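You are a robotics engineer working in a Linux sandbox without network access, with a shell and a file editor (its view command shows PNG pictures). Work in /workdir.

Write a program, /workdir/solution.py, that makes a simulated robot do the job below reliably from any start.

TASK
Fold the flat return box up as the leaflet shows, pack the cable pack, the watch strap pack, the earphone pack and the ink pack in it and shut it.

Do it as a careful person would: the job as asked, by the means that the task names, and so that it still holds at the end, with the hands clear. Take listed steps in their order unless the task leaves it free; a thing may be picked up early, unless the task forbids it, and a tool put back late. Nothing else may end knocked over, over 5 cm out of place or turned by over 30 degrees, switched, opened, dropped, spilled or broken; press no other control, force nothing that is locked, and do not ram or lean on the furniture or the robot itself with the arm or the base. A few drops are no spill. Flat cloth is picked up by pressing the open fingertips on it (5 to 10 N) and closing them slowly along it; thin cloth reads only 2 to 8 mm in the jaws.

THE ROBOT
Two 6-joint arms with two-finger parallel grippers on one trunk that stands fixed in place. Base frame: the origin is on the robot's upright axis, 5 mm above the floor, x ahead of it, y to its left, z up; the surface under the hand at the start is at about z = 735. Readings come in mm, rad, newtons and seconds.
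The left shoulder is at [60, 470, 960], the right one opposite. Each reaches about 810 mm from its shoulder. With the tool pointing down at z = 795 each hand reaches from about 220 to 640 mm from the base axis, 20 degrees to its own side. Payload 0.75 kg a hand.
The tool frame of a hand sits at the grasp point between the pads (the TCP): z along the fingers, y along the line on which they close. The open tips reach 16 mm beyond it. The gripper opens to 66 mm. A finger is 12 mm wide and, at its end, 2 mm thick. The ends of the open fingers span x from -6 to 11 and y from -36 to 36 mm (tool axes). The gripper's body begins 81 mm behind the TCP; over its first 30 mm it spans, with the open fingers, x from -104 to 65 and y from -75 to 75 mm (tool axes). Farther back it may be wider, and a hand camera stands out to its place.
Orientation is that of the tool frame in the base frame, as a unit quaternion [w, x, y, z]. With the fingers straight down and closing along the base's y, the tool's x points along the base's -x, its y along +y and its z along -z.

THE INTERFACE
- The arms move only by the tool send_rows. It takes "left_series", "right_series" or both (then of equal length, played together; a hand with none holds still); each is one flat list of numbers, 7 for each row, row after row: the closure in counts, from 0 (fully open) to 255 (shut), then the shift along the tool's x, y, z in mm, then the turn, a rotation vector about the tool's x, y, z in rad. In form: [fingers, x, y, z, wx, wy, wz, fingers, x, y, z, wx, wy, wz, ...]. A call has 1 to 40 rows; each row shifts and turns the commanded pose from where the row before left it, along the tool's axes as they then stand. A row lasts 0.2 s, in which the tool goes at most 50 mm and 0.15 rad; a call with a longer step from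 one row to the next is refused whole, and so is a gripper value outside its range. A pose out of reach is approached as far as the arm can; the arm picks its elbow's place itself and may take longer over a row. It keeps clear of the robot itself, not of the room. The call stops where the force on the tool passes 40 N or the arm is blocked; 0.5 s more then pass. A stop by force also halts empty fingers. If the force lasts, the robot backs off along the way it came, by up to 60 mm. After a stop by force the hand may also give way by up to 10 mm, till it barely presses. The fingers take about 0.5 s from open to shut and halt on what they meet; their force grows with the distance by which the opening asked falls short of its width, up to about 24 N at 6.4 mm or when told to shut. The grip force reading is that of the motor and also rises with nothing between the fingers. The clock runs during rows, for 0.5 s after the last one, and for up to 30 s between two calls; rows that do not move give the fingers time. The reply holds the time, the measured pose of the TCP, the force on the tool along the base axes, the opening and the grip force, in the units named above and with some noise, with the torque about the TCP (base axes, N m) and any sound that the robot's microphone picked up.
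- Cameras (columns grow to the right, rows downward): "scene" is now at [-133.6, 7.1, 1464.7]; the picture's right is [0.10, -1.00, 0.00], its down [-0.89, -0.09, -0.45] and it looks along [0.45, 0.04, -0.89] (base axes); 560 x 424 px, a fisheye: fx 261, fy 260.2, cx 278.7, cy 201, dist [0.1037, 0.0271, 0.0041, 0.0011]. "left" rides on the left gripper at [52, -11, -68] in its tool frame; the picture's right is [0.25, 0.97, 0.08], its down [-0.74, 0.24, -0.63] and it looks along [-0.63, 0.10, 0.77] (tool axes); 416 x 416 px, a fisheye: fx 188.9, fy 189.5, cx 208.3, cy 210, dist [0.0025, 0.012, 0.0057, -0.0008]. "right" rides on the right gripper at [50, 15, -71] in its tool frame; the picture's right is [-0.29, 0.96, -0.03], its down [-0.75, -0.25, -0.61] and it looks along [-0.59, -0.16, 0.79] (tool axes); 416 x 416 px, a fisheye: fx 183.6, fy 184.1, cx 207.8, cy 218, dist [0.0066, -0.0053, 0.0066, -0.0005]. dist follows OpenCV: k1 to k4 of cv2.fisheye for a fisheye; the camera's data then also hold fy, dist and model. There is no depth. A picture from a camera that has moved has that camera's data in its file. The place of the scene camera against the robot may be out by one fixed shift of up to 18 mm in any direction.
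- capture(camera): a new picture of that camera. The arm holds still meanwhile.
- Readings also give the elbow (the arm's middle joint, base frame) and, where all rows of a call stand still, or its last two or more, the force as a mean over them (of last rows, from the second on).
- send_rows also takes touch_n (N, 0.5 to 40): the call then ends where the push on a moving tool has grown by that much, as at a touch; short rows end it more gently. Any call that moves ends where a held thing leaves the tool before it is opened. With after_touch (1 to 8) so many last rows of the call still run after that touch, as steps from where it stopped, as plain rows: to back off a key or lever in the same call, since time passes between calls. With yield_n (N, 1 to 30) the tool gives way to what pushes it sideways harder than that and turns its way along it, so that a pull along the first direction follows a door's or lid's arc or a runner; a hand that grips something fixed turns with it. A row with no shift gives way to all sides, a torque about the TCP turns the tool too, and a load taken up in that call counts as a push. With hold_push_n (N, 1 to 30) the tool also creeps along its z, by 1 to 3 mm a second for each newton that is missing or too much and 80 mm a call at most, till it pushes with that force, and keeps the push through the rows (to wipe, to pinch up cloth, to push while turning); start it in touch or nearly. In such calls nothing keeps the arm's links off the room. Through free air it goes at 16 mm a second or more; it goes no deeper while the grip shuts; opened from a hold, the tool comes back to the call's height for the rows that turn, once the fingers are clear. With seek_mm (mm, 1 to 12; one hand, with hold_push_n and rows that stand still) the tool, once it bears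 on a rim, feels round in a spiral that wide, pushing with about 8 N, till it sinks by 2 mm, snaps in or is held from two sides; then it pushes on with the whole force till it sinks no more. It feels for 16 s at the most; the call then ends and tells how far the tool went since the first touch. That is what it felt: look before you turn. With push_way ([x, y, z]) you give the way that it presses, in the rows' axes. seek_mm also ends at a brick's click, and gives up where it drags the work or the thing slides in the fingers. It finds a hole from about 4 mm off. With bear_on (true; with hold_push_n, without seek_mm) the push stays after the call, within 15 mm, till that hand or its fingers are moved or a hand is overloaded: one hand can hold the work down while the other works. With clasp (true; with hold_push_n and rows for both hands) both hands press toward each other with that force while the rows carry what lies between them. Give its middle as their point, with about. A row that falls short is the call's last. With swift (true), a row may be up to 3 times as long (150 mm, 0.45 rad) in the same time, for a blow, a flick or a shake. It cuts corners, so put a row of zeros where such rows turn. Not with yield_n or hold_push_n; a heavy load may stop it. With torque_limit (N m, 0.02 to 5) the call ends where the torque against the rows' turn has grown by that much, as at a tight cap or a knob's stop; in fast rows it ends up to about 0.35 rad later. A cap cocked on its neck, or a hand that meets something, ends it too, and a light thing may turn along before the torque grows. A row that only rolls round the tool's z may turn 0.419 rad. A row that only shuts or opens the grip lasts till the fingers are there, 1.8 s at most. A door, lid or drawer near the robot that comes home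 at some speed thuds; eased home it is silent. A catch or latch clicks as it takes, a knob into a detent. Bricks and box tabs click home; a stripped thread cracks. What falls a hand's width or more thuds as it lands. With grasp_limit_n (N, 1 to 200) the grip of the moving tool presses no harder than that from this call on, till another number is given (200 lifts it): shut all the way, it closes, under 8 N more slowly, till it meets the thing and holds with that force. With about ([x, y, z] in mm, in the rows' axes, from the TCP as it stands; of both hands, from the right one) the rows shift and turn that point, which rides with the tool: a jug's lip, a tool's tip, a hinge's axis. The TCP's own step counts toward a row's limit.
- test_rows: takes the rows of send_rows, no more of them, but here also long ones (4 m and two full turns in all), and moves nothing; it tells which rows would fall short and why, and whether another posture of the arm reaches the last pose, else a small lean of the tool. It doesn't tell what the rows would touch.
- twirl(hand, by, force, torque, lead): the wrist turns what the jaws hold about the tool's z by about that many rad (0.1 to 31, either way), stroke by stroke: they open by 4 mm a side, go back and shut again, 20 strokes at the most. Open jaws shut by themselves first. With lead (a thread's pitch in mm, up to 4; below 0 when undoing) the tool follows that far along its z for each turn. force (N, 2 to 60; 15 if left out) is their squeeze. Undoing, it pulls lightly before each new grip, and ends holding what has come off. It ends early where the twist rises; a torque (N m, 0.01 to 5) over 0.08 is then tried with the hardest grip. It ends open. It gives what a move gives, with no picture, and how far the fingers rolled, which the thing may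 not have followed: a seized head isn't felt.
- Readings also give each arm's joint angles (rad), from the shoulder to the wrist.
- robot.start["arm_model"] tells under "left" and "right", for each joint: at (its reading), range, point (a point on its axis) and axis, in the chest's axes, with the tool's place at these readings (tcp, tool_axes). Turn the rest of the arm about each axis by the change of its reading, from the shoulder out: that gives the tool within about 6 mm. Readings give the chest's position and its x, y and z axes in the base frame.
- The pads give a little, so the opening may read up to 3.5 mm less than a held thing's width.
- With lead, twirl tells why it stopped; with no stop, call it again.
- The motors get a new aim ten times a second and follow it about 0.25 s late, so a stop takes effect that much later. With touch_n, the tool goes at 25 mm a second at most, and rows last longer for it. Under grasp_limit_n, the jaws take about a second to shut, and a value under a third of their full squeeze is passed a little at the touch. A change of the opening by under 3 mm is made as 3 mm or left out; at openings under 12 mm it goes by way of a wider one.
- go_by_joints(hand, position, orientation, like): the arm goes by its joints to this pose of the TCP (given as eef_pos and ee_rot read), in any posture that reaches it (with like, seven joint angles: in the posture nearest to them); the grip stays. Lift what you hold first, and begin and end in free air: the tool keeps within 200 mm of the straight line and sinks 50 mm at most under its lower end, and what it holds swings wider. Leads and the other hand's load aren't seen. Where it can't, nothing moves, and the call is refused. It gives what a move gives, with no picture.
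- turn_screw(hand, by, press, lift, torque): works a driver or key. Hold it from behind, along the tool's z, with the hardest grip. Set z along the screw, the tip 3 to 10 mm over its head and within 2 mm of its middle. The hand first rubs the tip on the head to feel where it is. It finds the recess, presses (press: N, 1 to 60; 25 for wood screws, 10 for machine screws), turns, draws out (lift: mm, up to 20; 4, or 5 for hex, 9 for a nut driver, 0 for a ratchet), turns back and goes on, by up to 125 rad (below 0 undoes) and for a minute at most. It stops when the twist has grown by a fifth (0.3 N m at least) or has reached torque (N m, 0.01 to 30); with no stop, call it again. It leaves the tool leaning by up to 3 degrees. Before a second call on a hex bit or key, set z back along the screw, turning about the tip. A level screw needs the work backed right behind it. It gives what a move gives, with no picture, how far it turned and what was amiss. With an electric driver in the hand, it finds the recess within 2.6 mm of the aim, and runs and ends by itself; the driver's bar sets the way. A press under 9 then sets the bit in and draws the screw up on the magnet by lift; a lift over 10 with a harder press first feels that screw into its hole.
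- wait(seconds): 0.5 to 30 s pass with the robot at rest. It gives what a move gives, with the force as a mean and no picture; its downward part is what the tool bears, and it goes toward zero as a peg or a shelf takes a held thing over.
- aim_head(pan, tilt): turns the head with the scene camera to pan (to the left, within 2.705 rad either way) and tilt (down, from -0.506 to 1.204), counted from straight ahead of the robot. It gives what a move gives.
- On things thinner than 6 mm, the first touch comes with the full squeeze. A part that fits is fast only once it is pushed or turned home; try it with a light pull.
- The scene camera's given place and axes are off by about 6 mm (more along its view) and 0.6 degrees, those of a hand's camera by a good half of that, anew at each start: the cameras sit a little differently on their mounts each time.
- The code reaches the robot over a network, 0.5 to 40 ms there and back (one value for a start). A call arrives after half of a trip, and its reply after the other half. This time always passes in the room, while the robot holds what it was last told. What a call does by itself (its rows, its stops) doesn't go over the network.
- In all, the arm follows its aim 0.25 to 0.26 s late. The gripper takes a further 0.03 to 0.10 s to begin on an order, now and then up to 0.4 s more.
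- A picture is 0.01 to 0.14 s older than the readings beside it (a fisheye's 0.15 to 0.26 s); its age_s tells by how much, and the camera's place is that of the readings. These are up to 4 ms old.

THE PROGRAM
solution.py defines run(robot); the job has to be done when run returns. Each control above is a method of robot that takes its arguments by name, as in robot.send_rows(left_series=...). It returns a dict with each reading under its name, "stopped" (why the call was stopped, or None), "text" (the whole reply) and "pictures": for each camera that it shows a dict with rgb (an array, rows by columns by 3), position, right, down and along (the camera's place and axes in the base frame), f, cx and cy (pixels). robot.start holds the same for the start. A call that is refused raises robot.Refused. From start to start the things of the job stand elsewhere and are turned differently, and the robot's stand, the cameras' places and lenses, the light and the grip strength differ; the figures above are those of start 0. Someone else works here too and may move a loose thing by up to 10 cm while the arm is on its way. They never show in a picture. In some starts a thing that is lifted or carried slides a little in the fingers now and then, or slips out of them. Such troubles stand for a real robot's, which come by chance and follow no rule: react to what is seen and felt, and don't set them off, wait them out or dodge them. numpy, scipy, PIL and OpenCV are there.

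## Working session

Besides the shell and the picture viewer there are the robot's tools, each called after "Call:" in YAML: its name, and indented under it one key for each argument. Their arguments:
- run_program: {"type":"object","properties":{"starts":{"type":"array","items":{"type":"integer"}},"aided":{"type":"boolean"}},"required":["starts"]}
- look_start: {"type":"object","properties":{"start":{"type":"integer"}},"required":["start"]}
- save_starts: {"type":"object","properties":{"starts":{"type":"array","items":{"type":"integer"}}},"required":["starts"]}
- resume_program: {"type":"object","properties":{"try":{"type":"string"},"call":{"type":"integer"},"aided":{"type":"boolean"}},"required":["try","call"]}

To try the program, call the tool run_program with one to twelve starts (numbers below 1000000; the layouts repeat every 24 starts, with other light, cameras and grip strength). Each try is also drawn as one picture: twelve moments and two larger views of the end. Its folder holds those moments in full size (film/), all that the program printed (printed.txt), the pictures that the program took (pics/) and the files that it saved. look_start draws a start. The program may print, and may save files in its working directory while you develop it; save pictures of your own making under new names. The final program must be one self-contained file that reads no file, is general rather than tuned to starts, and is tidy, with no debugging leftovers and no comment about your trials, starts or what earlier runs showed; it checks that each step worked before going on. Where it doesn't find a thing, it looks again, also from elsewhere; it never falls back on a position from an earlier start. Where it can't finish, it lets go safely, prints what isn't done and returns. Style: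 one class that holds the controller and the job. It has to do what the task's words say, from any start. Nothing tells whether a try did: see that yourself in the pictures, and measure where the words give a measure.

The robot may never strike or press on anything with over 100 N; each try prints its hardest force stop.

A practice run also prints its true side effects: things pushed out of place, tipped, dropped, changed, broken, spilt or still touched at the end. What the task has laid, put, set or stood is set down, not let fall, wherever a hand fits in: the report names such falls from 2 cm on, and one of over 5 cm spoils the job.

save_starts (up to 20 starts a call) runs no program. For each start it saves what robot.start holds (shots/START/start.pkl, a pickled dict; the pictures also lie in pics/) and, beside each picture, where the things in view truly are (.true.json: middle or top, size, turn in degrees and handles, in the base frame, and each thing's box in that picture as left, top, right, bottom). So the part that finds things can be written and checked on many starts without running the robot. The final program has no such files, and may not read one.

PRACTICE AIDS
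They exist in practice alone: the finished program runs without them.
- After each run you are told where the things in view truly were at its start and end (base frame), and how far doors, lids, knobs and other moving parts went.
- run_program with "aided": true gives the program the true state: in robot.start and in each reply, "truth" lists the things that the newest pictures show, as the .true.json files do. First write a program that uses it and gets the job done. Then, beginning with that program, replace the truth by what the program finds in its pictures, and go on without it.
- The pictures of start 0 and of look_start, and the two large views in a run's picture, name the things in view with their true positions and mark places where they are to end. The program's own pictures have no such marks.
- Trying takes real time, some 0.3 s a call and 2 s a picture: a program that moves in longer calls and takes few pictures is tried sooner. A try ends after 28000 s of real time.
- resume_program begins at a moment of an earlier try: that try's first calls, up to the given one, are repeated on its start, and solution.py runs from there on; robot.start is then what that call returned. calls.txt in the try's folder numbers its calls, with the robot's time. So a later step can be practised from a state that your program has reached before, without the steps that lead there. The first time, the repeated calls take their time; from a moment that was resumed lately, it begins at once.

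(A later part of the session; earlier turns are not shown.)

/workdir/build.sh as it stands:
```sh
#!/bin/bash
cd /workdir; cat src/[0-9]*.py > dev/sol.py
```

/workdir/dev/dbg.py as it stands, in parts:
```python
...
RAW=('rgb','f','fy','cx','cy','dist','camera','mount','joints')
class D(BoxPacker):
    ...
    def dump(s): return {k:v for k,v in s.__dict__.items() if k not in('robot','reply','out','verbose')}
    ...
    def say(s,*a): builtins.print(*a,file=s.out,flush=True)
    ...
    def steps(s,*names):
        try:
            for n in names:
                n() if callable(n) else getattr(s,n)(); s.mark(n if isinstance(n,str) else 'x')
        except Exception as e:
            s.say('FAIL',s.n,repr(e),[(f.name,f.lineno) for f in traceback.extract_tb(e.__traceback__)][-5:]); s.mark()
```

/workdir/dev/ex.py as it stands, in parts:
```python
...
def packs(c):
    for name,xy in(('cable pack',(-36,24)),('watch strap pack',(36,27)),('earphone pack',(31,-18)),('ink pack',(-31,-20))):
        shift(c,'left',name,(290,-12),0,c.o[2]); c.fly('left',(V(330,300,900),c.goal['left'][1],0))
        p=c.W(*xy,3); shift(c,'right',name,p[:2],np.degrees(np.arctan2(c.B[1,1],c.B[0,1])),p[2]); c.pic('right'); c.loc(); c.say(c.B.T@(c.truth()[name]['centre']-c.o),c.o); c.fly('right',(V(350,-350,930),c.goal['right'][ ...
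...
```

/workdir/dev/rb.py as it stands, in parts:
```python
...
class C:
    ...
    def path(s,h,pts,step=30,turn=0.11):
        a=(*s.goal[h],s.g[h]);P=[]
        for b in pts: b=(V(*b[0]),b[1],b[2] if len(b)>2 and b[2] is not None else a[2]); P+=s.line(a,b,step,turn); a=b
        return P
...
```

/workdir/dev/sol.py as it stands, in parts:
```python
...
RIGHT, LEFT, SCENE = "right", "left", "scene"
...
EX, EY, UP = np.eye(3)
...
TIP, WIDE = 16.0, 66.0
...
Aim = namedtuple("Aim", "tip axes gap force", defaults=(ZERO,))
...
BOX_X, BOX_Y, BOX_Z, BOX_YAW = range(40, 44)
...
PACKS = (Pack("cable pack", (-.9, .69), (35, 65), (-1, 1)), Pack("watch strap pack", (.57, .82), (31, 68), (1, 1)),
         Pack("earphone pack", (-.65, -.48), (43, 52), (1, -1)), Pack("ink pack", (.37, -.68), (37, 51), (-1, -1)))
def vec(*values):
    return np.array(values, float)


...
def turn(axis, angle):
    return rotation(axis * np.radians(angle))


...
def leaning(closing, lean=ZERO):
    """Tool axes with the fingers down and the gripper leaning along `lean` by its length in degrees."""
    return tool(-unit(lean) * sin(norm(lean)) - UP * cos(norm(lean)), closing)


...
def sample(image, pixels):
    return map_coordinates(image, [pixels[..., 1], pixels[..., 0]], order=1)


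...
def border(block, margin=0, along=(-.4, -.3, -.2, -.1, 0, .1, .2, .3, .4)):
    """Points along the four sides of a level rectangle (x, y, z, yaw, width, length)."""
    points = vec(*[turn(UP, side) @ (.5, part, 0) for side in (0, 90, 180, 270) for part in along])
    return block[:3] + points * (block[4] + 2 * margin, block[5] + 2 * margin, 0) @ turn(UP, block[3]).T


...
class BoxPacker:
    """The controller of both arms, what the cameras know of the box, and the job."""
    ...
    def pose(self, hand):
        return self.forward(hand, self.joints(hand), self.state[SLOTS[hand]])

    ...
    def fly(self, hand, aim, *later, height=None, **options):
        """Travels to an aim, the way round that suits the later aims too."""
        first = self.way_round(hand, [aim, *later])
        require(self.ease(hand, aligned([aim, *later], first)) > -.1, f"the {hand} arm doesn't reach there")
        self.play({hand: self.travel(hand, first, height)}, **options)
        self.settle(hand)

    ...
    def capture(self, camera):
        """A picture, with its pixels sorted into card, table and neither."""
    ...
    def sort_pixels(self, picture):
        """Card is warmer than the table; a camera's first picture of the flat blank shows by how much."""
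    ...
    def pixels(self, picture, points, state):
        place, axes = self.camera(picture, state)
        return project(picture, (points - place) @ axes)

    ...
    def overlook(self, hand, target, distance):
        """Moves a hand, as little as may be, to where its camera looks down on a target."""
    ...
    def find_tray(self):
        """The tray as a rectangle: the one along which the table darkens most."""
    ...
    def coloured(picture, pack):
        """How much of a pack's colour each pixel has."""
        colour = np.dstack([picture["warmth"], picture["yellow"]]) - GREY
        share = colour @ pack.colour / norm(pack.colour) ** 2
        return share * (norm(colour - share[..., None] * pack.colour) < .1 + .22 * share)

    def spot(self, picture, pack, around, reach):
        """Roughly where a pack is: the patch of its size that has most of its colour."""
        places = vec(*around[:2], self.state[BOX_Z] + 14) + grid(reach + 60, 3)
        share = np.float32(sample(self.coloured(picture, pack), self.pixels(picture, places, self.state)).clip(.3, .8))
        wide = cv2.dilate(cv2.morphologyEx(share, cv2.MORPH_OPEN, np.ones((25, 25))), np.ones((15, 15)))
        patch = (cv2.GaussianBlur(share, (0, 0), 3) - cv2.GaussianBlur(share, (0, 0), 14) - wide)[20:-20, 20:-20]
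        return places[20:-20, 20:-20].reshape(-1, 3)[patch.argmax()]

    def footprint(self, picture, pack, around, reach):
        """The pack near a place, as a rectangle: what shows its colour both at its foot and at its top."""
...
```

```bash
cd /workdir && sed -n '/def shift/,$p' dev/ex.py | tail -80; cat dev/dbg.py; cat last.sh; cat solution.py
```

```text
def shift(c,h,name,xy,a,floor):
    c.pic(h); T=c.truth()
    if name not in T: c.pic('scene'); T=c.truth()
    t=T[name]; w=min(t['size'][:2]); yaw=t['yaw']+(0 if t['size'][0]<t['size'][1] else 90)
    p=V(*t['centre'][:2],t['foot_top_z'][0]+6+16); R=vert(c,h,p,yaw)
    c.fly(h,(p+UP*20,R,G(w+18)),110); c.settle(h,1.5,1); c.go(h,[(p,R,None)]); c.move(h,p,R,255,wait=2,grasp_limit_n=8); c.say(name,h,w,c.last[h+'_finger_gap'],c.last[h+'_finger_force'])
    p=V(*xy,floor+6+16); R=vert(c,h,p,a); c.fly(h,(p+UP*8,R,255),110)
    if c.last['stopped']: c.say('lost at',c.pose(h)[0]); c.move(h,*c.goal[h],0); return shift(c,h,name,xy,a,floor)
    c.settle(h,1.5,1); c.go(h,[(p,R,None)],3); c.move(h,p,R,G(w+7),wait=2,grasp_limit_n=200); c.go(h,[(p+UP*20,R,None)]); c.lift(h,90)
def packs(c):
    for name,xy in(('cable pack',(-36,24)),('watch strap pack',(36,27)),('earphone pack',(31,-18)),('ink pack',(-31,-20))):
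        shift(c,'left',name,(290,-12),0,c.o[2]); c.fly('left',(V(330,300,900),c.goal['left'][1],0))
        p=c.W(*xy,3); shift(c,'right',name,p[:2],np.degrees(np.arctan2(c.B[1,1],c.B[0,1])),p[2]); c.pic('right'); c.loc(); c.say(c.B.T@(c.truth()[name]['centre']-c.o),c.o); c.fly('right',(V(350,-350,930),c.goal['right'][1],0))
def tuck(c,h,L='left'):
    f=np.sign(tool(-UP,EX)[1,0])*-1
    def P(l,r,t,F): R=c.ori((f,0),(0,t)); p,R,g=c.at(lidpt(90,l,r,-1.5),R); return p,R,G(50),-F*c.B@lidframe(90+l)[1]
    def lam(): t=c.tip(h)-V(0,69,46.7); return 90-np.degrees(np.arctan2(t[2]-1.6,-t[1]))
    RL=c.goal[L][1]; Q=lambda l,e,r,n=2,F=0:(*c.at(flappt(90,l,e,r,-1.5-n),RL),c.B@V(0,F,0))
    c.play({h:[P(68,r,25,4) for r in(46,52,58,64,70)]}); l=lam(); c.rep(l,h,0,BK)
    c.go(L,[c.at((0,-100,42),RL),c.at((0,-100,85),RL),Q(l,70,19,10)[:3]]); c.settle(L,1.5,1); c.rep('at',L,0,BK)
    c.play({L:[Q(l,70,19,6),Q(l,70,19,2)]+[Q(l,e,19,1,(e-70)/5) for e in(78,86,94,103)]}); c.pic('scene'); c.rep('in',L,0,BK); c.mark()
    for A in(np.linspace(l,76,4),np.linspace(76,80,3)): c.play({h:[P(a,70,22,6) for a in A],L:[Q(a,101,19,1,6) for a in A]}); c.pic('scene'); c.rep(lam(),L,0,BK)
    c.go(L,[c.at((0,-90,58),RL)]); c.rep('out',L,0,BK)
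    c.play({h:[P(a,70,15,8) for a in(82,85,88,91,91)]}); c.rep('91',h,0,BK)
    for F in(14,20): c.play({h:[P(91,70,15,F)]*2}); c.rep(F,h,0,BK)
    c.call('wait',seconds=8); c.mark(); c.lift(h,120); c.pic('scene'); c.rep('off',h,0,BK); c.call('wait',seconds=30); c.pic('scene'); c.rep('off',h,0,BK)
def shut(c,h,b0=39,L='left',part=(0,1)):
    f=c.side(h,(0,70,60),V(0,1,0),(0,35)); A=V(0,70,38)
    def P(b,l,r,t,n=0): return c.at(lidpt(b,l,r,-1.5-n),c.ori((0,f),(0,t)),66,-f)
    def Q(l,F=0,Fy=0):
        D=np.array([lidpt(90,l,x,-1.5)-A for x in np.linspace(0,80,321)]); d=D[np.argmin(abs(np.linalg.norm(D,axis=1)-66))]
        return (*c.at(A,c.ori((0,f),(0,np.degrees(np.arctan2(d[2],-d[1])))),66,f),-F*c.B@lidframe(90+l)[1]-c.B@V(0,Fy,0))
    def lam(): t=c.tip(h,-f)-V(0,69,46.7); return 90-np.degrees(np.arctan2(t[2]-1.6,-t[1]))
    if 0 in part:
        c.say(c.solve(h,*P(b0,0,135,55,25)[:2]),c.solve(h,*Q(45)[:2]),c.solve(h,*Q(90)[:2]))
        c.fly(h,P(b0,0,135,55,25),220); c.settle(h,1.5,1)
        for S in([P(b0,0,110,55,14),P(60,0,100,55,4)],[P(75,0,70,55,2)],[P(85,5,56,55,2)],[P(90,33,55,53,1)]):
            c.go(h,S,6); c.pic('scene'); c.rep('',h,-f,BK)
        c.play({h:[Q(l,3) for l in range(42,68,3)]}); c.pic('scene'); c.rep(lam(),h,f,BK); c.mark()
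    RL=c.goal[L][1]; T=lambda l,e,r,n=2,F=0:(*c.at(flappt(90,l,e,r,-1.5-n),RL),c.B@V(0,F,0)); l=lam()
    c.go(L,[c.at((0,-100,42),RL),c.at((0,-100,80),RL),T(l,70,25,10)[:3]]); c.settle(L,1.5,1); c.pic('scene'); c.rep('at',L,0,BK)
    E=(78,86,94,102,110); c.play({L:[T(l,70,25,6),T(l,70,25,2)]+[T(l,e,25,1,(e-70)/4) for e in E],h:[Q(66,3)]*2+[Q(66,3,(e-70)/4) for e in E]}); c.pic('scene'); c.rep('in',L,0,BK); c.rep(lam(),h,f,BK); c.mark()
    for S in(np.linspace(66,72,4),np.linspace(72,77,3)): c.play({h:[Q(a,7,10) for a in S],L:[T(a,108,25,1,10) for a in S]}); c.pic('scene'); c.rep(lam(),L,0,BK)
    c.play({h:[Q(a,14,10) for a in(78,80,81)]}); c.rep(lam(),L,0,BK)
    c.play({L:c.path(L,[c.at((0,-90,58),RL)],8),h:[Q(81,10,3),Q(81,8)]}); c.rep('out',L,0,BK)
    c.play({h:[Q(a,10) for a in(82,85,88,91,91)]}); c.rep('91',h,f,BK)
    for F in(16,22): c.play({h:[Q(92,F)]*2}); c.rep(F,h,f,BK)
    c.call('wait',seconds=8); c.mark(); c.lift(h,120); c.pic('scene'); c.rep('off',h,0,BK); c.call('wait',seconds=30); c.pic('scene'); c.rep('off',h,0,BK)
def tuck(c,h,L='left'):
    f=c.side(h,(0,70,60),V(0,1,0),(0,35)); A=V(0,70.5,38); off={h:V(0,0,0),L:V(0,0,0)}
    def Q(l):
        D=np.array([lidpt(90,l,x,-1.5)-A for x in np.linspace(0,80,321)]); d=D[np.argmin(abs(np.linalg.norm(D,axis=1)-66))]
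        return c.at(A,c.ori((0,f),(0,np.degrees(np.arctan2(d[2],-d[1])))),66,f)
    def lam(): t=c.tip(h,-f)-V(0,69,46.7); return 90-np.degrees(np.arctan2(t[2]-1.6,-t[1]))
    def run(P):
        c.play({k:[(p+off[k],R,g) for p,R,g in S] for k,S in P.items()})
        for k,S in P.items():
            p,R,g=S[-1]; v=V(0,-f*33*(k==h),16); pp,RR=c.pose(k); off[k]=np.clip(off[k]+.7*(p+R@v-pp-RR@v),-15,15)
        c.pic('scene'); c.rep(round(lam()),L,0,BK); c.say('    ',c.tip(h,f),c.tip(h,-f),c.B.T@off[h],c.B.T@off[L])
    run({h:[Q(66)]}); run({h:[Q(66)]}); run({h:[Q(66)]})
    RL=c.goal[L][1]; T=lambda l,e,r,n=2:c.at(flappt(90,l,e,r,-1.5-n),RL); l=lam()
    c.go(L,[c.at((0,-100,42),RL),c.at((0,-100,80),RL),T(l,70,25,10)]); c.settle(L,1.5,1); c.pic('scene'); c.rep('at',L,0,BK)
    run({L:[T(l,70,25,6),T(l,70,25,2)]+[T(l,e,25,1) for e in (78,86,94,102,110)],h:[Q(66)]}); run({L:[T(66,110,25,1)],h:[Q(66)]}); c.mark()
    for S in(np.linspace(68,72,3),np.linspace(73,77,3)): run({h:[Q(a) for a in S],L:[T(a,108,25,1) for a in S]})
    for k in range(3):
        run({h:[Q(a) for a in(79,82)]})
        if lam()>80: break
    c.go(L,[c.at((0,-90,58),RL)]); c.rep('out',L,0,BK)
    run({h:[Q(a) for a in(85,88,91,91)]}); run({h:[Q(93)]})
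    c.call('wait',seconds=8); c.mark(); c.lift(h,120); c.pic('scene'); c.rep('off',h,0,BK); c.call('wait',seconds=30); c.pic('scene'); c.rep('off',h,0,BK)
import pickle,traceback,time,builtins,sol
from sol import *
np.set_printoptions(precision=1,suppress=True,linewidth=200)
SHORT={n:''.join(w[0] for w in n.split()) for n in FOLD}; SHORT.update({'lid':'lid','flap':'flap'})
def tname(n): return 'flat return box '+n.replace('wing','lid wing').replace('flap','lid flap')
def overlay(c,p,state,sc=1.5):
    im=cv2.resize(p['rgb'][:,:,::-1].copy(),None,fx=sc,fy=sc,interpolation=cv2.INTER_CUBIC)
    o,P,px,w,sl=c.contour(p,state); m,f=c.find_edges(p,px,w,3)
    for a,mm,ff in zip(px,m,f): cv2.circle(im,tuple(np.int32((a+.5)*sc*8-4)),8,(0,255,0) if ff and abs(mm)<1 else (0,0,255) if ff else (255,0,255),-1,cv2.LINE_AA,3)
    return im
RAW=('rgb','f','fy','cx','cy','dist','camera','mount','joints')
class D(BoxPacker):
    verbose=(); side=ZERO; heard=''
    def __init__(s,robot,state=None):
        s.out=open('out.txt','w'); sol.print=s.say; s.n=0; s.T={}; s.fresh={}
        if state: s.robot=robot; s.reply=robot.start; s.__dict__.update(pickle.load(open(f'/workdir/runs/{state[0]}/state_{state[1]}.pkl','rb')))
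        else: super().__init__(robot)
    def dump(s): return {k:v for k,v in s.__dict__.items() if k not in('robot','reply','out','verbose')}
    def mark(s,tag=''): pickle.dump(s.dump(),open(f'state_{s.n}.pkl','wb')); tag and s.say('MARK',s.n,tag,int(s.reply['time_s']))
    def say(s,*a): builtins.print(*a,file=s.out,flush=True)
    def where(s): return [f.name for f in traceback.extract_stack() if f.filename.endswith('sol.py')]
    def call(s,control,**k):
        s.n+=1; r=super().call(control,**k)
        if 'truth' in r: s.fresh={t['name']:t for t in r['truth']}; s.T.update(s.fresh)
        w=s.where(); tag=([x for x in w if x not in('play','go','fly','grip','<lambda>','settle','pause')] or [''])[-1]
        if control in('send_rows','wait'):
            for l in r['text'].split('\n'):
                if not l.startswith(('left_','right_','time','chest','head','stops so far','left joints allow','right joints allow')): s.say('  >>',s.n,tag,l.replace('; the commanded pose is now the measured one','').replace('the held thing left the tool','LEFT')[:130])
            if set(w)&set(s.verbose) and 'settle' not in w:
                for h in HANDS:
                    if h+'_series' in k: s.say('   ',s.n,tag,h[0],s.fingertip(h,s.side),'e',((s.pose(h)[0]-s.aim[h].tip)@s.heading()).round(),'g',s.gap(h),round(r[h+'_finger_force']),'F',(r[h+'_contact_force']@s.heading()).round(),s.tr(s.watch))
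        return r
    watch=(); split=0
    def play(s,paths,**k):
        n=max(map(len,paths.values())); w=s.where()
        if not(s.split and set(w)&set(s.verbose)) or {'fly','park','overlook'}&set(w): return super().play(paths,**k)
        for i in range(0,n,s.split): super().play({h:p[i:i+s.split] or p[-1:] for h,p in paths.items()},**k)
    def tr(s,names): return ' '.join('%s%s'%(SHORT[n],'%.0f'%s.fresh[tname(n)]['now'] if tname(n) in s.fresh else '?') for n in names)
    def truebox(s):
        T=s.fresh; b=T.get('flat return box')
        if not b: return None
        a=b['yaw']
        for u,v,k in(('right side','left side',0),('flap','front wall',90),('back wall','front wall',90)):
            if tname(u) in T and tname(v) in T: a=bearing(*np.subtract(T[tname(u)]['pivot'],T[tname(v)]['pivot'])[:2])-k; break
        return vec(*b['centre'],a)-(0,0,1.5,0)
    def update(s,pictures,state,spreads):
        before=(s.state.copy(),s.doubt.copy(),np.array(state),spreads); ag=s.agreement; res=[]
        s.agreement=lambda p,st:res.append((ag(p,st),st)) or res[-1][0]
        ok=super().update(pictures,state,spreads); del s.agreement; (a,b),st=res[np.argmax([r[0][0]-3*r[0][1]-3*i for i,r in enumerate(res)])]
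        s.quality='%d/%d'%(a,b); w=s.where()
        if not ok: s.say('  BAD',s.n,w[-1],s.quality)
        if 'calibrate' not in w or not ok:
            for p in pictures: cv2.imwrite(f'p{s.n:04d}_{p["camera"]}.jpg',overlay(s,p,st))
        pickle.dump((before,[{k:p[k] for k in RAW if k in p} for p in pictures],s.fresh,s.hues,s.shoulder,s.links,s.crank),open(f'u{s.n:04d}.pkl','wb'))
        return ok
    def survey(s,folds=(),*a,**k):
        super().survey(folds,*a,**k); s.report(folds)
    def glance(s,*a): r=super().glance(*a); s.say('glance',end='') if 0 else 0; s.report(()); return r
    def report(s,folds):
        s.mark(); t=s.truebox(); e=''
        if t is not None:
            d=s.state[40:44]-t; d[3]=wrap(d[3]); s.__dict__.setdefault('off',d); e=' '.join('%.0f'%x for x in(d-s.off)[[0,1,3]])
        out=[]
        for n in FOLD:
            tv=s.fresh.get(tname(n),{}).get('now')
            if n in dict(folds) or tv is not None and abs(tv-s.fold(n))>4: out.append('%s=%.0f'%(SHORT[n],s.fold(n))+('(%.0f)'%tv if tv is not None else ''))
        s.say(s.n,'%ds'%s.reply['time_s'],s.state[[40,41,43]].round(),'e',e,s.quality,*out)
    def steps(s,*names):
        try:
            for n in names:
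                n() if callable(n) else getattr(s,n)(); s.mark(n if isinstance(n,str) else 'x')
        except Exception as e:
            s.say('FAIL',s.n,repr(e),[(f.name,f.lineno) for f in traceback.extract_tb(e.__traceback__)][-5:]); s.mark()
#!/bin/bash
for d in $(ls -d /workdir/runs/$(ls /workdir/runs | tail -1 | cut -c1-3)_*); do echo "== $(basename $d)"; sed 's/\.0\b//g; s/\([0-9]\)\.\([] ]\)/\1\2/g; s/,//g; s/-0\b\([^.]\)/0\1/g' $d/out.txt | tr -s ' ' | grep -E "${2:-.}" | tail -${1:-100}; done
import sys; sys.path.insert(0,'/workdir/dev')
from dbg import *
def run(robot):
    c=D(robot,('099_start20',244)); c.verbose=['raise_back_wall','squeeze']; c.watch=['back wall','lid','right wing','left wing','flap']; c.side=ZERO; c.split=0
    c.expect(FRONT,SPRUNG_BACK)
    c.steps(lambda:c.survey({'front wall':90,"wall top": 85, "inner wall": 95}),'fold_back')
```

```bash
cd /workdir && ./build.sh; cat > solution.py <<'E'
import sys; sys.path.insert(0,'/workdir/dev')
from dbg import *
def run(robot):
    c=D(robot); data=[]
    def shots():
        tray,pic=c.find_tray(); T=dict(c.fresh); rs=np.random.RandomState(1)
        def keep(p,pack,kind): data.append(({k:p[k] for k in RAW if k in p},c.state.copy(),pack.name,kind,dict(c.T),c.pose(p['camera'])if p['camera']!=SCENE else None))
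        for pack in PACKS:
            s=c.spot(pic,pack,tray,200); keep(pic,pack,'scene'); t=T[pack.name]
            c.say(pack.name,s[:2]-t['centre'][:2],t['size'])
            yaw=t['yaw']+(0 if t['size'][0]<t['size'][1] else 90)
            for kind,a,xy in(('rough',90,s[:2]),('fine',yaw,t['centre'][:2])):
                c.fly(LEFT,Aim(vec(*xy,c.state[BOX_Z]+50),leaning(turn(UP,a)@EX),WIDE),height=50); keep(c.capture(LEFT),pack,kind)
        c.overlook(LEFT,tray[:3],230); p=c.capture(LEFT)
        for pack in PACKS: keep(p,pack,'over')
        pickle.dump((data,c.hues,c.shoulder,c.links,c.crank),open('packs.pkl','wb'))
    c.steps('prepare',shots)
E
```

```text
(no output)
```

Call:
run_program:
  starts: [25,28,31,34]
  aided: true

```text
start 25: the program ran to its end; ended at 138 s after 92 calls; force stops 0; side effects: goods tray was pushed out of place; picture: runs/101_start25/film.png
truly, at the start (base frame, mm): flat return box middle [343.0, -191.0, 744.0], turned -106.0 degrees; cable pack middle [370.0, 57.0, 756.0], turned -146.0 degrees; flat return box inside top [345.0, -192.0, 745.0], turned -106.0 degrees; watch strap pack middle [375.0, 141.0, 756.0], turned -53.0 degrees; earphone pack middle [481.0, 36.0, 756.0], turned -149.0 degrees; ink pack middle [484.0, 135.0, 756.0], turned -168.0 degrees; goods tray middle [422.0, 88.0, 748.0], turned 82.0 degrees; flat return box left side middle [373.0, -86.0, 744.0], turned to 0.0 degrees (shut 90.0, open 0.0); flat return box left front ear middle [282.0, -61.0, 744.0], turned to -0.0 degrees (shut 90.0, open 0.0); flat return box front wall middle [255.0, -166.0, 744.0], turned to -0.0 degrees (shut 90.0, open 0.0); flat return box wall top middle [230.0, -159.0, 744.0], turned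 to -0.0 degrees (shut 90.0, open 0.0); flat return box inner wall middle [205.0, -153.0, 744.0], turned to -0.0 degrees (shut 90.0, open 0.0); flat return box left back ear middle [460.0, -111.0, 744.0], turned to 0.0 degrees (shut 90.0, open 0.0); flat return box back wall middle [431.0, -216.0, 744.0], turned to -0.0 degrees (shut 90.0, open 0.0); flat return box right side middle [314.0, -296.0, 744.0], turned to 0.0 degrees (shut 90.0, open 0.0); flat return box right front ear middle [223.0, -271.0, 744.0], turned to -0.0 degrees (shut 90.0, open 0.0)
truly, at the end (base frame, mm): flat return box middle [343.0, -191.0, 744.0], turned -106.0 degrees; cable pack middle [285.0, 101.0, 756.0], turned -145.0 degrees; flat return box inside top [345.0, -192.0, 745.0], turned -106.0 degrees; watch strap pack middle [289.0, 185.0, 756.0], turned -52.0 degrees; earphone pack middle [397.0, 81.0, 756.0], turned -148.0 degrees; ink pack middle [399.0, 180.0, 756.0], turned -167.0 degrees; goods tray middle [337.0, 132.0, 748.0], turned 83.0 degrees; flat return box right back ear middle [401.0, -321.0, 744.0], turned to 0.0 degrees (shut 90.0, open 0.0); flat return box right side middle [314.0, -296.0, 744.0], turned to 0.0 degrees (shut 90.0, open 0.0); flat return box left front ear middle [282.0, -61.0, 744.0], turned to -0.0 degrees (shut 90.0, open 0.0); flat return box right lid wing middle [491.0, -335.0, 744.0], turned to 0.0 degrees (shut 90.0, open 0.0); flat return box left side middle [373.0, -86.0, 744.0], turned to 0.0 degrees (shut 90.0, open 0.0); flat return box right front ear middle [223.0, -271.0, 744.0], turned to -0.0 degrees (shut 90.0, open 0.0); flat return box left back ear middle [460.0, -111.0, 744.0], turned to 0.0 degrees (shut 90.0, open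 0.0); flat return box back wall middle [431.0, -216.0, 744.0], turned to -0.0 degrees (shut 90.0, open 0.0); flat return box lid middle [515.0, -239.0, 744.0], turned to -0.0 degrees (shut 90.0, open 0.0)
truly, parts that move: flat return box left side turns from 90 (shut) to 0 (open) degrees: 0 at the start, 0 to 0 on the way, 0 at the end; flat return box left front ear turns from 90 (shut) to 0 (open) degrees: -0 at the start, -0 to -0 on the way, -0 at the end; flat return box front wall turns from 90 (shut) to 0 (open) degrees: -0 at the start, -0 to -0 on the way, -0 at the end; flat return box wall top turns from 90 (shut) to 0 (open) degrees: -0 at the start, -0 to -0 on the way, -0 at the end; flat return box inner wall turns from 90 (shut) to 0 (open) degrees: -0 at the start, -0 to -0 on the way, -0 at the end; flat return box left back ear turns from 90 (shut) to 0 (open) degrees: 0 at the start, 0 to 0 on the way, 0 at the end; flat return box back wall turns from 90 (shut) to 0 (open) degrees: -0 at the start, -0 to -0 on the way, -0 at the end; flat return box right side turns from 90 (shut) to 0 (open) degrees: 0 at the start, 0 to 0 on the way, 0 at the end

start 28: the program ran to its end; ended at 114 s after 80 calls; force stops 0; side effects: none; picture: runs/101_start28/film.png
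truly, at the start (base frame, mm): flat return box middle [315.0, -120.0, 736.0], turned -89.0 degrees; cable pack middle [302.0, 94.0, 747.0], turned -144.0 degrees; flat return box inside top [317.0, -120.0, 737.0], turned -89.0 degrees; watch strap pack middle [304.0, 173.0, 747.0], turned -143.0 degrees; earphone pack middle [401.0, 97.0, 748.0], turned 105.0 degrees; ink pack middle [412.0, 186.0, 748.0], turned 105.0 degrees; goods tray middle [359.0, 134.0, 740.0], turned 91.0 degrees; flat return box back wall middle [407.0, -118.0, 736.0], turned to -0.0 degrees (shut 90.0, open 0.0); flat return box right side middle [317.0, -229.0, 736.0], turned to 0.0 degrees (shut 90.0, open 0.0); flat return box front wall middle [223.0, -121.0, 736.0], turned to -0.0 degrees (shut 90.0, open 0.0); flat return box left side middle [314.0, -11.0, 736.0], turned to 0.0 degrees (shut 90.0, open 0.0); flat return box wall top middle [198.0, -122.0, 736.0], turned to -0.0 degrees (shut 90.0, open 0.0); flat return box right back ear middle [408.0, -227.0, 736.0], turned to 0.0 degrees (shut 90.0, open 0.0); flat return box right front ear middle [223.0, -230.0, 736.0], turned to -0.0 degrees (shut 90.0, open 0.0); flat return box left back ear middle [405.0, -10.0, 736.0], turned to 0.0 degrees (shut 90.0, open 0.0); flat return box inner wall middle [172.0, -122.0, 736.0], turned to 0.0 degrees (shut 90.0, open 0.0)
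truly, at the end (base frame, mm): flat return box middle [315.0, -120.0, 736.0], turned -89.0 degrees; cable pack middle [302.0, 94.0, 747.0], turned -144.0 degrees; flat return box inside top [317.0, -120.0, 737.0], turned -89.0 degrees; watch strap pack middle [304.0, 173.0, 747.0], turned -143.0 degrees; earphone pack middle [401.0, 97.0, 748.0], turned 105.0 degrees; ink pack middle [412.0, 186.0, 748.0], turned 105.0 degrees; goods tray middle [359.0, 134.0, 740.0], turned 91.0 degrees; flat return box left side middle [314.0, -11.0, 736.0], turned to 0.0 degrees (shut 90.0, open 0.0); flat return box left back ear middle [405.0, -10.0, 736.0], turned to 0.0 degrees (shut 90.0, open 0.0); flat return box left front ear middle [219.0, -12.0, 736.0], turned to -0.0 degrees (shut 90.0, open 0.0); flat return box left lid wing middle [495.0, -18.0, 736.0], turned to 0.0 degrees (shut 90.0, open 0.0); flat return box back wall middle [407.0, -118.0, 736.0], turned to -0.0 degrees (shut 90.0, open 0.0); flat return box front wall middle [223.0, -121.0, 736.0], turned to -0.0 degrees (shut 90.0, open 0.0); flat return box wall top middle [198.0, -122.0, 736.0], turned to -0.0 degrees (shut 90.0, open 0.0); flat return box inner wall middle [172.0, -122.0, 736.0], turned to 0.0 degrees (shut 90.0, open 0.0); flat return box lid middle [493.0, -117.0, 736.0], turned to 0.0 degrees (shut 90.0, open 0.0)
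truly, parts that move: flat return box back wall turns from 90 (shut) to 0 (open) degrees: -0 at the start, -0 to -0 on the way, -0 at the end; flat return box right side turns from 90 (shut) to 0 (open) degrees: 0 at the start, 0 to 0 on the way, 0 at the end; flat return box front wall turns from 90 (shut) to 0 (open) degrees: -0 at the start, -0 to -0 on the way, -0 at the end; flat return box left side turns from 90 (shut) to 0 (open) degrees: 0 at the start, 0 to 0 on the way, 0 at the end; flat return box wall top turns from 90 (shut) to 0 (open) degrees: -0 at the start, -0 to -0 on the way, -0 at the end; flat return box right back ear turns from 90 (shut) to 0 (open) degrees: 0 at the start, 0 to 0 on the way, 0 at the end; flat return box right front ear turns from 90 (shut) to 0 (open) degrees: -0 at the start, -0 to -0 on the way, -0 at the end; flat return box left back ear turns from 90 (shut) to 0 (open) degrees: 0 at the start, 0 to 0 on the way, 0 at the end

start 31: the program ran to its end; ended at 127 s after 88 calls; force stops 0; side effects: goods tray was pushed out of place; picture: runs/101_start31/film.png
truly, at the start (base frame, mm): flat return box middle [479.0, -287.0, 745.0], turned 165.0 degrees; cable pack middle [437.0, 9.0, 757.0], turned -157.0 degrees; flat return box inside top [479.0, -289.0, 747.0], turned 165.0 degrees; watch strap pack middle [438.0, 94.0, 757.0], turned -55.0 degrees; earphone pack middle [544.0, 22.0, 758.0], turned 133.0 degrees; ink pack middle [533.0, 102.0, 758.0], turned 10.0 degrees; flat return box right front ear middle [398.0, -168.0, 745.0], turned to -0.0 degrees (shut 90.0, open 0.0); flat return box right side middle [374.0, -259.0, 745.0], turned to 0.0 degrees (shut 90.0, open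 0.0); goods tray middle [484.0, 44.0, 750.0], turned 95.0 degrees; flat return box front wall middle [502.0, -198.0, 745.0], turned to -0.0 degrees (shut 90.0, open 0.0); flat return box wall top middle [509.0, -173.0, 745.0], turned to -0.0 degrees (shut 90.0, open 0.0); flat return box right back ear middle [351.0, -348.0, 745.0], turned to 0.0 degrees (shut 90.0, open 0.0); flat return box inner wall middle [515.0, -148.0, 745.0], turned to 0.0 degrees (shut 90.0, open 0.0); flat return box back wall middle [456.0, -376.0, 745.0], turned to -0.0 degrees (shut 90.0, open 0.0); flat return box right lid wing middle [338.0, -437.0, 745.0], turned to 0.0 degrees (shut 90.0, open 0.0); flat return box left front ear middle [609.0, -223.0, 745.0], turned to -0.0 degrees (shut 90.0, open 0.0)
truly, at the end (base frame, mm): flat return box middle [479.0, -287.0, 745.0], turned 165.0 degrees; cable pack middle [293.0, 94.0, 757.0], turned -157.0 degrees; flat return box inside top [479.0, -289.0, 747.0], turned 165.0 degrees; watch strap pack middle [293.0, 180.0, 757.0], turned -56.0 degrees; earphone pack middle [400.0, 108.0, 758.0], turned 133.0 degrees; ink pack middle [389.0, 188.0, 758.0], turned 9.0 degrees; goods tray middle [340.0, 130.0, 750.0], turned 95.0 degrees; flat return box right lid wing middle [338.0, -437.0, 745.0], turned to 0.0 degrees (shut 90.0, open 0.0); flat return box lid middle [434.0, -459.0, 745.0], turned to 0.0 degrees (shut 90.0, open 0.0); flat return box lid flap middle [414.0, -539.0, 745.0], turned to 0.0 degrees (shut 90.0, open 0.0); flat return box right back ear middle [351.0, -348.0, 745.0], turned to 0.0 degrees (shut 90.0, open 0.0); flat return box back wall middle [456.0, -376.0, 745.0], turned to -0.0 degrees (shut 90.0,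 open 0.0); flat return box left lid wing middle [529.0, -487.0, 745.0], turned to 0.0 degrees (shut 90.0, open 0.0); flat return box right side middle [374.0, -259.0, 745.0], turned to 0.0 degrees (shut 90.0, open 0.0); flat return box left back ear middle [562.0, -402.0, 745.0], turned to 0.0 degrees (shut 90.0, open 0.0); flat return box left side middle [585.0, -314.0, 745.0], turned to 0.0 degrees (shut 90.0, open 0.0)
truly, parts that move: flat return box right front ear turns from 90 (shut) to 0 (open) degrees: -0 at the start, -0 to -0 on the way, -0 at the end; flat return box right side turns from 90 (shut) to 0 (open) degrees: 0 at the start, 0 to 0 on the way, 0 at the end; flat return box front wall turns from 90 (shut) to 0 (open) degrees: -0 at the start, -0 to -0 on the way, -0 at the end; flat return box wall top turns from 90 (shut) to 0 (open) degrees: -0 at the start, -0 to -0 on the way, -0 at the end; flat return box right back ear turns from 90 (shut) to 0 (open) degrees: 0 at the start, 0 to 0 on the way, 0 at the end; flat return box inner wall turns from 90 (shut) to 0 (open) degrees: 0 at the start, 0 to 0 on the way, 0 at the end; flat return box back wall turns from 90 (shut) to 0 (open) degrees: -0 at the start, -0 to -0 on the way, -0 at the end; flat return box right lid wing turns from 90 (shut) to 0 (open) degrees: 0 at the start, 0 to 0 on the way, 0 at the end

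start 34: the program ran to its end; ended at 129 s after 83 calls; force stops 0; side effects: goods tray was pushed out of place; picture: runs/101_start34/film.png
truly, at the start (base frame, mm): flat return box middle [336.0, -281.0, 734.0], turned -57.0 degrees; cable pack middle [353.0, 91.0, 745.0], turned 114.0 degrees; flat return box inside top [337.0, -280.0, 736.0], turned -57.0 degrees; watch strap pack middle [392.0, 7.0, 746.0], turned 148.0 degrees; earphone pack middle [290.0, 37.0, 746.0], turned -76.0 degrees; ink pack middle [322.0, -28.0, 746.0], turned -178.0 degrees; flat return box right side middle [395.0, -373.0, 734.0], turned to 0.0 degrees (shut 90.0, open 0.0); flat return box back wall middle [413.0, -231.0, 734.0], turned to -0.0 degrees (shut 90.0, open 0.0); flat return box right back ear middle [471.0, -323.0, 734.0], turned to 0.0 degrees (shut 90.0, open 0.0); flat return box front wall middle [258.0, -331.0, 734.0], turned to -0.0 degrees (shut 90.0, open 0.0); flat return box right front ear middle [315.0, -424.0, 734.0], turned to -0.0 degrees (shut 90.0, open 0.0); flat return box wall top middle [237.0, -345.0, 734.0], turned to -0.0 degrees (shut 90.0, open 0.0); flat return box left side middle [277.0, -189.0, 734.0], turned to 0.0 degrees (shut 90.0, open 0.0); flat return box lid middle [486.0, -185.0, 734.0], turned to 0.0 degrees (shut 90.0, open 0.0); flat return box left back ear middle [353.0, -140.0, 734.0], turned to 0.0 degrees (shut 90.0, open 0.0); flat return box right lid wing middle [541.0, -266.0, 734.0], turned to 0.0 degrees (shut 90.0, open 0.0)
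truly, at the end (base frame, mm): flat return box middle [336.0, -281.0, 734.0], turned -57.0 degrees; cable pack middle [337.0, 221.0, 745.0], turned 114.0 degrees; flat return box inside top [337.0, -280.0, 736.0], turned -57.0 degrees; watch strap pack middle [376.0, 137.0, 746.0], turned 147.0 degrees; earphone pack middle [274.0, 167.0, 746.0], turned -76.0 degrees; ink pack middle [306.0, 103.0, 746.0], turned -178.0 degrees; goods tray middle [323.0, 161.0, 739.0], turned -66.0 degrees; flat return box right front ear middle [315.0, -424.0, 734.0], turned to -0.0 degrees (shut 90.0, open 0.0); flat return box right side middle [395.0, -373.0, 734.0], turned to 0.0 degrees (shut 90.0, open 0.0); flat return box front wall middle [258.0, -331.0, 734.0], turned to -0.0 degrees (shut 90.0, open 0.0); flat return box wall top middle [237.0, -345.0, 734.0], turned to -0.0 degrees (shut 90.0, open 0.0); flat return box inner wall middle [215.0, -358.0, 734.0], turned to 0.0 degrees (shut 90.0, open 0.0); red t-shirt middle [607.0, 239.0, 769.0], its own corners (two of the hem, then the upper outer ends) [[539.0, 244.0, 738.0], [601.0, 239.0, 738.0], [644.0, 150.0, 742.0], [549.0, 300.0, 738.0]], the middle of its top edge [710.0, 218.0, 738.0], 18% lying open; flat return box right back ear middle [471.0, -323.0, 734.0], turned to 0.0 degrees (shut 90.0, open 0.0); returns basket middle [616.0, 231.0, 765.0], turned -89.0 degrees; flat return box back wall middle [413.0, -231.0, 734.0], turned to -0.0 degrees (shut 90.0, open 0.0)
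truly, parts that move: flat return box right side turns from 90 (shut) to 0 (open) degrees: 0 at the start, 0 to 0 on the way, 0 at the end; flat return box back wall turns from 90 (shut) to 0 (open) degrees: -0 at the start, -0 to -0 on the way, -0 at the end; flat return box right back ear turns from 90 (shut) to 0 (open) degrees: 0 at the start, 0 to 0 on the way, 0 at the end; flat return box front wall turns from 90 (shut) to 0 (open) degrees: -0 at the start, -0 to -0 on the way, -0 at the end; flat return box right front ear turns from 90 (shut) to 0 (open) degrees: -0 at the start, -0 to -0 on the way, -0 at the end; flat return box wall top turns from 90 (shut) to 0 (open) degrees: -0 at the start, -0 to -0 on the way, -0 at the end; flat return box left side turns from 90 (shut) to 0 (open) degrees: 0 at the start, 0 to 0 on the way, 0 at the end; flat return box lid turns from 90 (shut) to 0 (open) degrees: 0 at the start, 0 to 0 on the way, 0 at the end
```

```bash
cd /workdir && ./last.sh 30
```

```text
== 101_start25
59 93s [ 344 -189 -106] e 0 0 0 150/0
MARK 59 prepare 93
cable pack [ -2.5 -13 ] [34 63 19]
watch strap pack [-27.5 -19 ] [34 75 18]
earphone pack [ -6.5 -17 ] [42 51 20]
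ink pack [ -8.5 -11 ] [38 52 18]
MARK 92 x 137
== 101_start28
53 84s [ 319 -118 -89] e 0 0 0 160/0
MARK 53 prepare 84
cable pack [-10.5 -16.5] [38 69 17]
watch strap pack [-6.5 -8.5] [32 70 18]
earphone pack [-25.5 -4.5] [45 54 20]
ink pack [-18.5 -3.5] [39 53 19]
MARK 80 x 114
== 101_start31
56 90s [ 481 -289 -195] e 0 0 0 198/2
MARK 56 prepare 90
cable pack [ -6 -10.5] [39 71 18]
watch strap pack [9 5.5] [30 66 18]
earphone pack [-11 5.5] [41 48 20]
ink pack [-15 6.5] [39 53 20]
MARK 88 x 127
== 101_start34
55 95s [ 334 -282 -57] e 0 0 0 167/0
MARK 55 prepare 95
cable pack [-24.5 -11.5] [34 63 17]
watch strap pack [-6.5 3.5] [30 65 18]
earphone pack [14.5 18.5] [39 47 19]
ink pack [-11.5 -10.5] [40 54 20]
MARK 83 x 129
```

```bash
cd /workdir && cat > pk.py <<'E'
import sys,glob,pickle; sys.path.insert(0,'dev')
from dbg import *
def load(pat='runs/101_*/packs.pkl'):
    for f in sorted(glob.glob(pat)):
        data,hues,sh,li,cr=pickle.load(open(f,'rb'))
        c=BoxPacker.__new__(BoxPacker); c.hues,c.shoulder,c.links,c.crank=hues,sh,li,cr
        for p,st,name,kind,T,pose in data:
            c.state=st; yield f,c,c.sort_pixels(dict(p)),[k for k in PACKS if k.name==name][0],kind,T,pose
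if __name__=='__main__':
    ims=[]
    for f,c,p,pack,kind,T,pose in load():
        if kind in sys.argv[1:]: ims.append(p['rgb'][:,:,::-1])
    n=4 if len(ims)<=16 else 8
    im=np.vstack([np.hstack(ims[i:i+n]) for i in range(0,len(ims),n)]); cv2.imwrite('/tmp/a.jpg',cv2.resize(im,None,fx=1400/im.shape[1],fy=1400/im.shape[1],interpolation=cv2.INTER_AREA))
E
python pk.py fine
```

```text
(no output)
```

View /tmp/a.jpg

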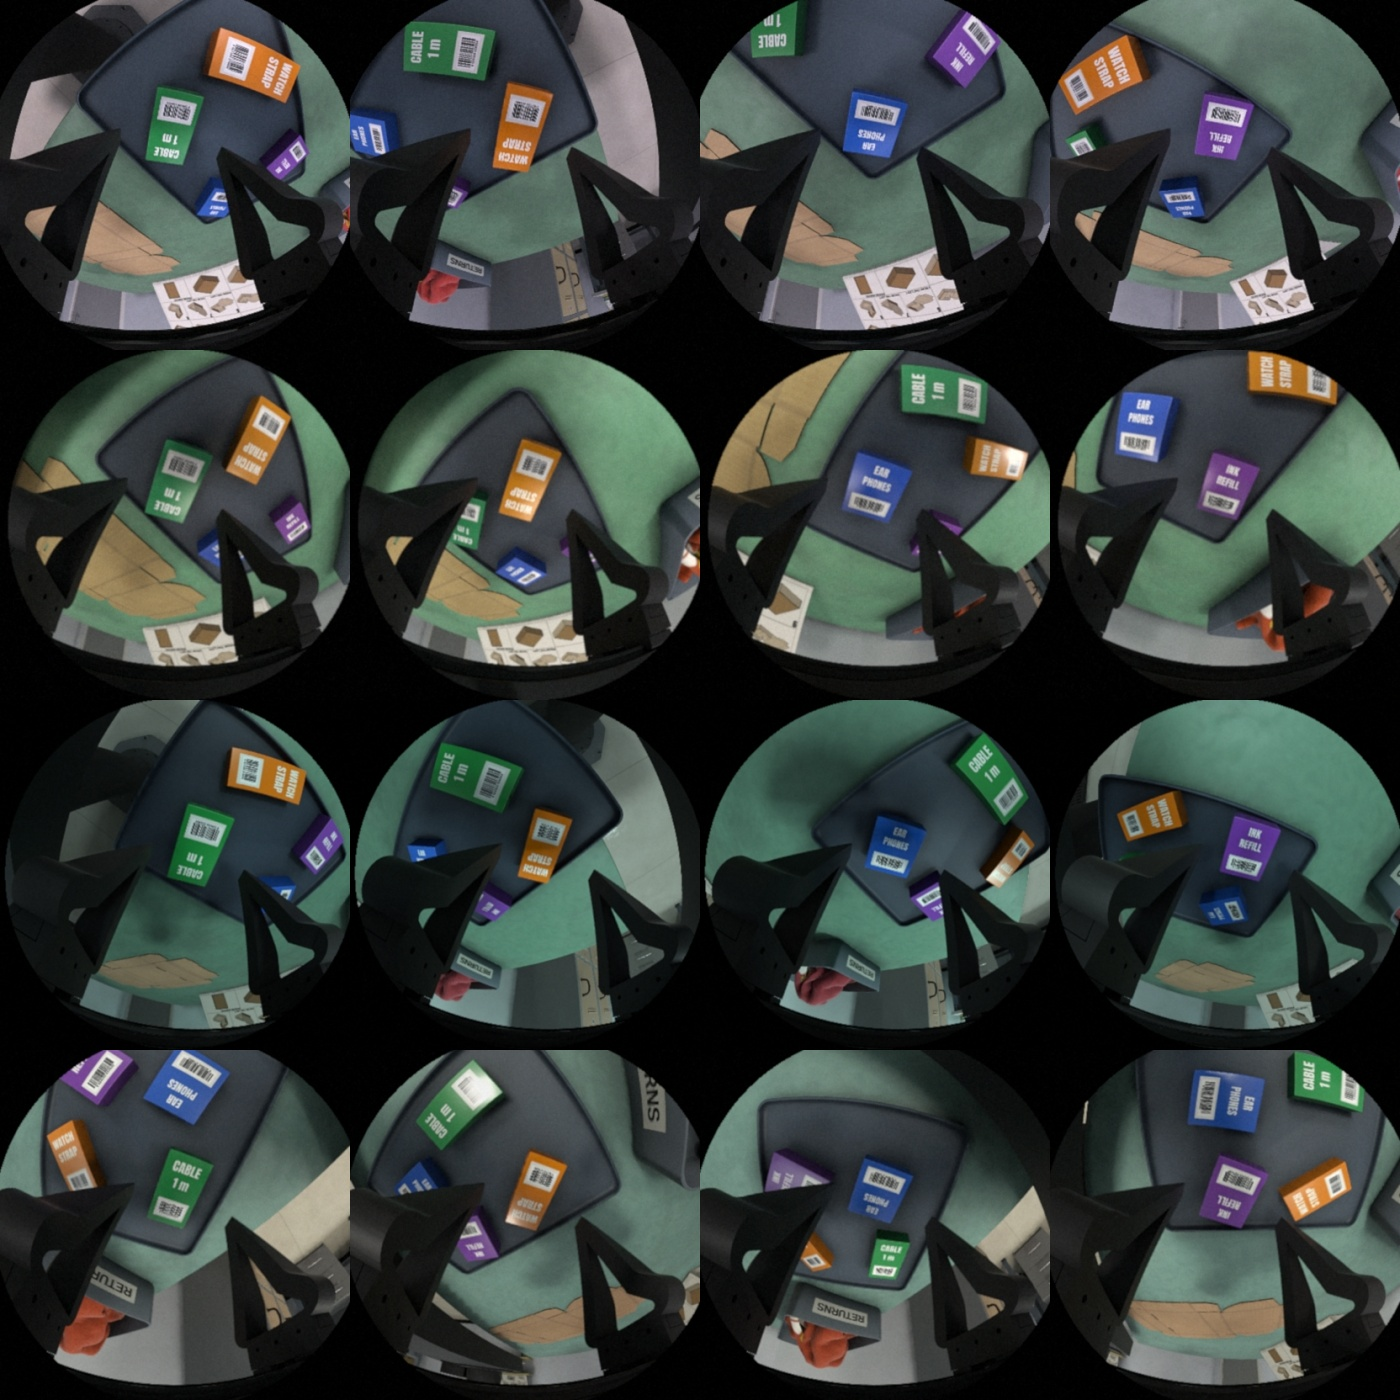

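```bash
cd /workdir && cat > /tmp/t.py <<'E'
import sys; sys.path.insert(0,'/workdir')
from pk import *
np.set_printoptions(precision=2)
ims=[]
for f,c,p,pack,kind,T,pose in load():
    if kind!='fine': continue
    t=T[pack.name]; ims.append(np.uint8(np.clip(c.coloured(p,pack),0,1.2)*210))
    blk=vec(*t['centre'][:2],t['foot_top_z'][1],t['yaw'],*t['size'][:2]); b=c.footprint(p,pack,pose[0],70)
    px=c.pixels(p,border(blk,-4),c.state); col=[np.median(sample(p[k],px)) for k in('warmth','yellow','light')]
    tb=p['table']>0
    print(f[9:16],pack.name[:5],np.array(col)-(*GREY,0),pack.colour,np.array([np.median(p[k][tb]) for k in('warmth','yellow')])-GREY, None if b is None else (b[:2]-blk[:2],b[4:]-sorted(blk[4:])))
n=4; im=np.vstack([np.hstack(ims[i:i+n]) for i in range(0,len(ims),n)]); cv2.imwrite('/tmp/a.jpg',cv2.resize(im,None,fx=1100/im.shape[1],fy=1100/im.shape[1],interpolation=cv2.INTER_AREA))
E
python /tmp/t.py
```

```text
start25 cable [-0.96  0.57  1.28] (-0.9, 0.69) [-0.22  0.06] (array([3.31, 0.1 ]), array([3.29, 4.15]))
start25 watch [0.51 0.99 1.07] (0.57, 0.82) [-0.21 -0.06] (array([2.71, 3.54]), array([3.64, 4.49]))
start25 earph [-0.36 -0.51  1.02] (-0.65, -0.48) [-0.23  0.16] (array([2.15, 0.72]), array([5.28, 5.07]))
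start25 ink p [ 0.43 -0.71  0.63] (0.37, -0.68) [-0.25  0.17] (array([ 2.52, -0.24]), array([2.94, 4.57]))
start28 cable [-0.74  0.31  1.01] (-0.9, 0.69) [-0.3   0.13] (array([ 1.81, -0.7 ]), array([-0.36,  0.96]))
start28 watch [0.43 0.92 0.92] (0.57, 0.82) [-0.3   0.12] (array([1.54, 0.64]), array([0.89, 1.58]))
start28 earph [-0.09 -0.48  0.76] (-0.65, -0.48) [-0.3   0.12] None
start28 ink p [ 0.32 -0.51  0.62] (0.37, -0.68) [-0.3   0.11] (array([2.76, 3.18]), array([4.13, 4.42]))
start31 cable [-1.35  0.79  1.14] (-0.9, 0.69) [-0.31  0.18] (array([ 2.66, -1.83]), array([2.62, 4.37]))
start31 watch [0.5  0.99 0.87] (0.57, 0.82) [-0.31  0.18] (array([2.85, 2.47]), array([4.67, 3.61]))
start31 earph [-0.8  -0.66  0.57] (-0.65, -0.48) [-0.33  0.18] (array([2.11, 0.46]), array([4.2 , 6.74]))
start31 ink p [ 0.59 -0.92  0.44] (0.37, -0.68) [-0.32  0.18] (array([ 3.37, -2.16]), array([3.58, 6.02]))
start34 cable [-0.9   0.55  1.31] (-0.9, 0.69) [-0.22 -0.  ] (array([ 2.17, -0.31]), array([2.58, 0.89]))
start34 watch [0.33 0.49 1.01] (0.57, 0.82) [-0.25  0.09] (array([ 1.45, -4.23]), array([1.48, 1.63]))
start34 earph [-0.53 -0.58  0.81] (-0.65, -0.48) [-0.24  0.07] (array([1.96, 0.11]), array([3.69, 2.96]))
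start34 ink p [ 0.44 -0.73  0.51] (0.37, -0.68) [-0.25  0.08] (array([ 2.04, -4.42]), array([2.44, 5.47]))
```

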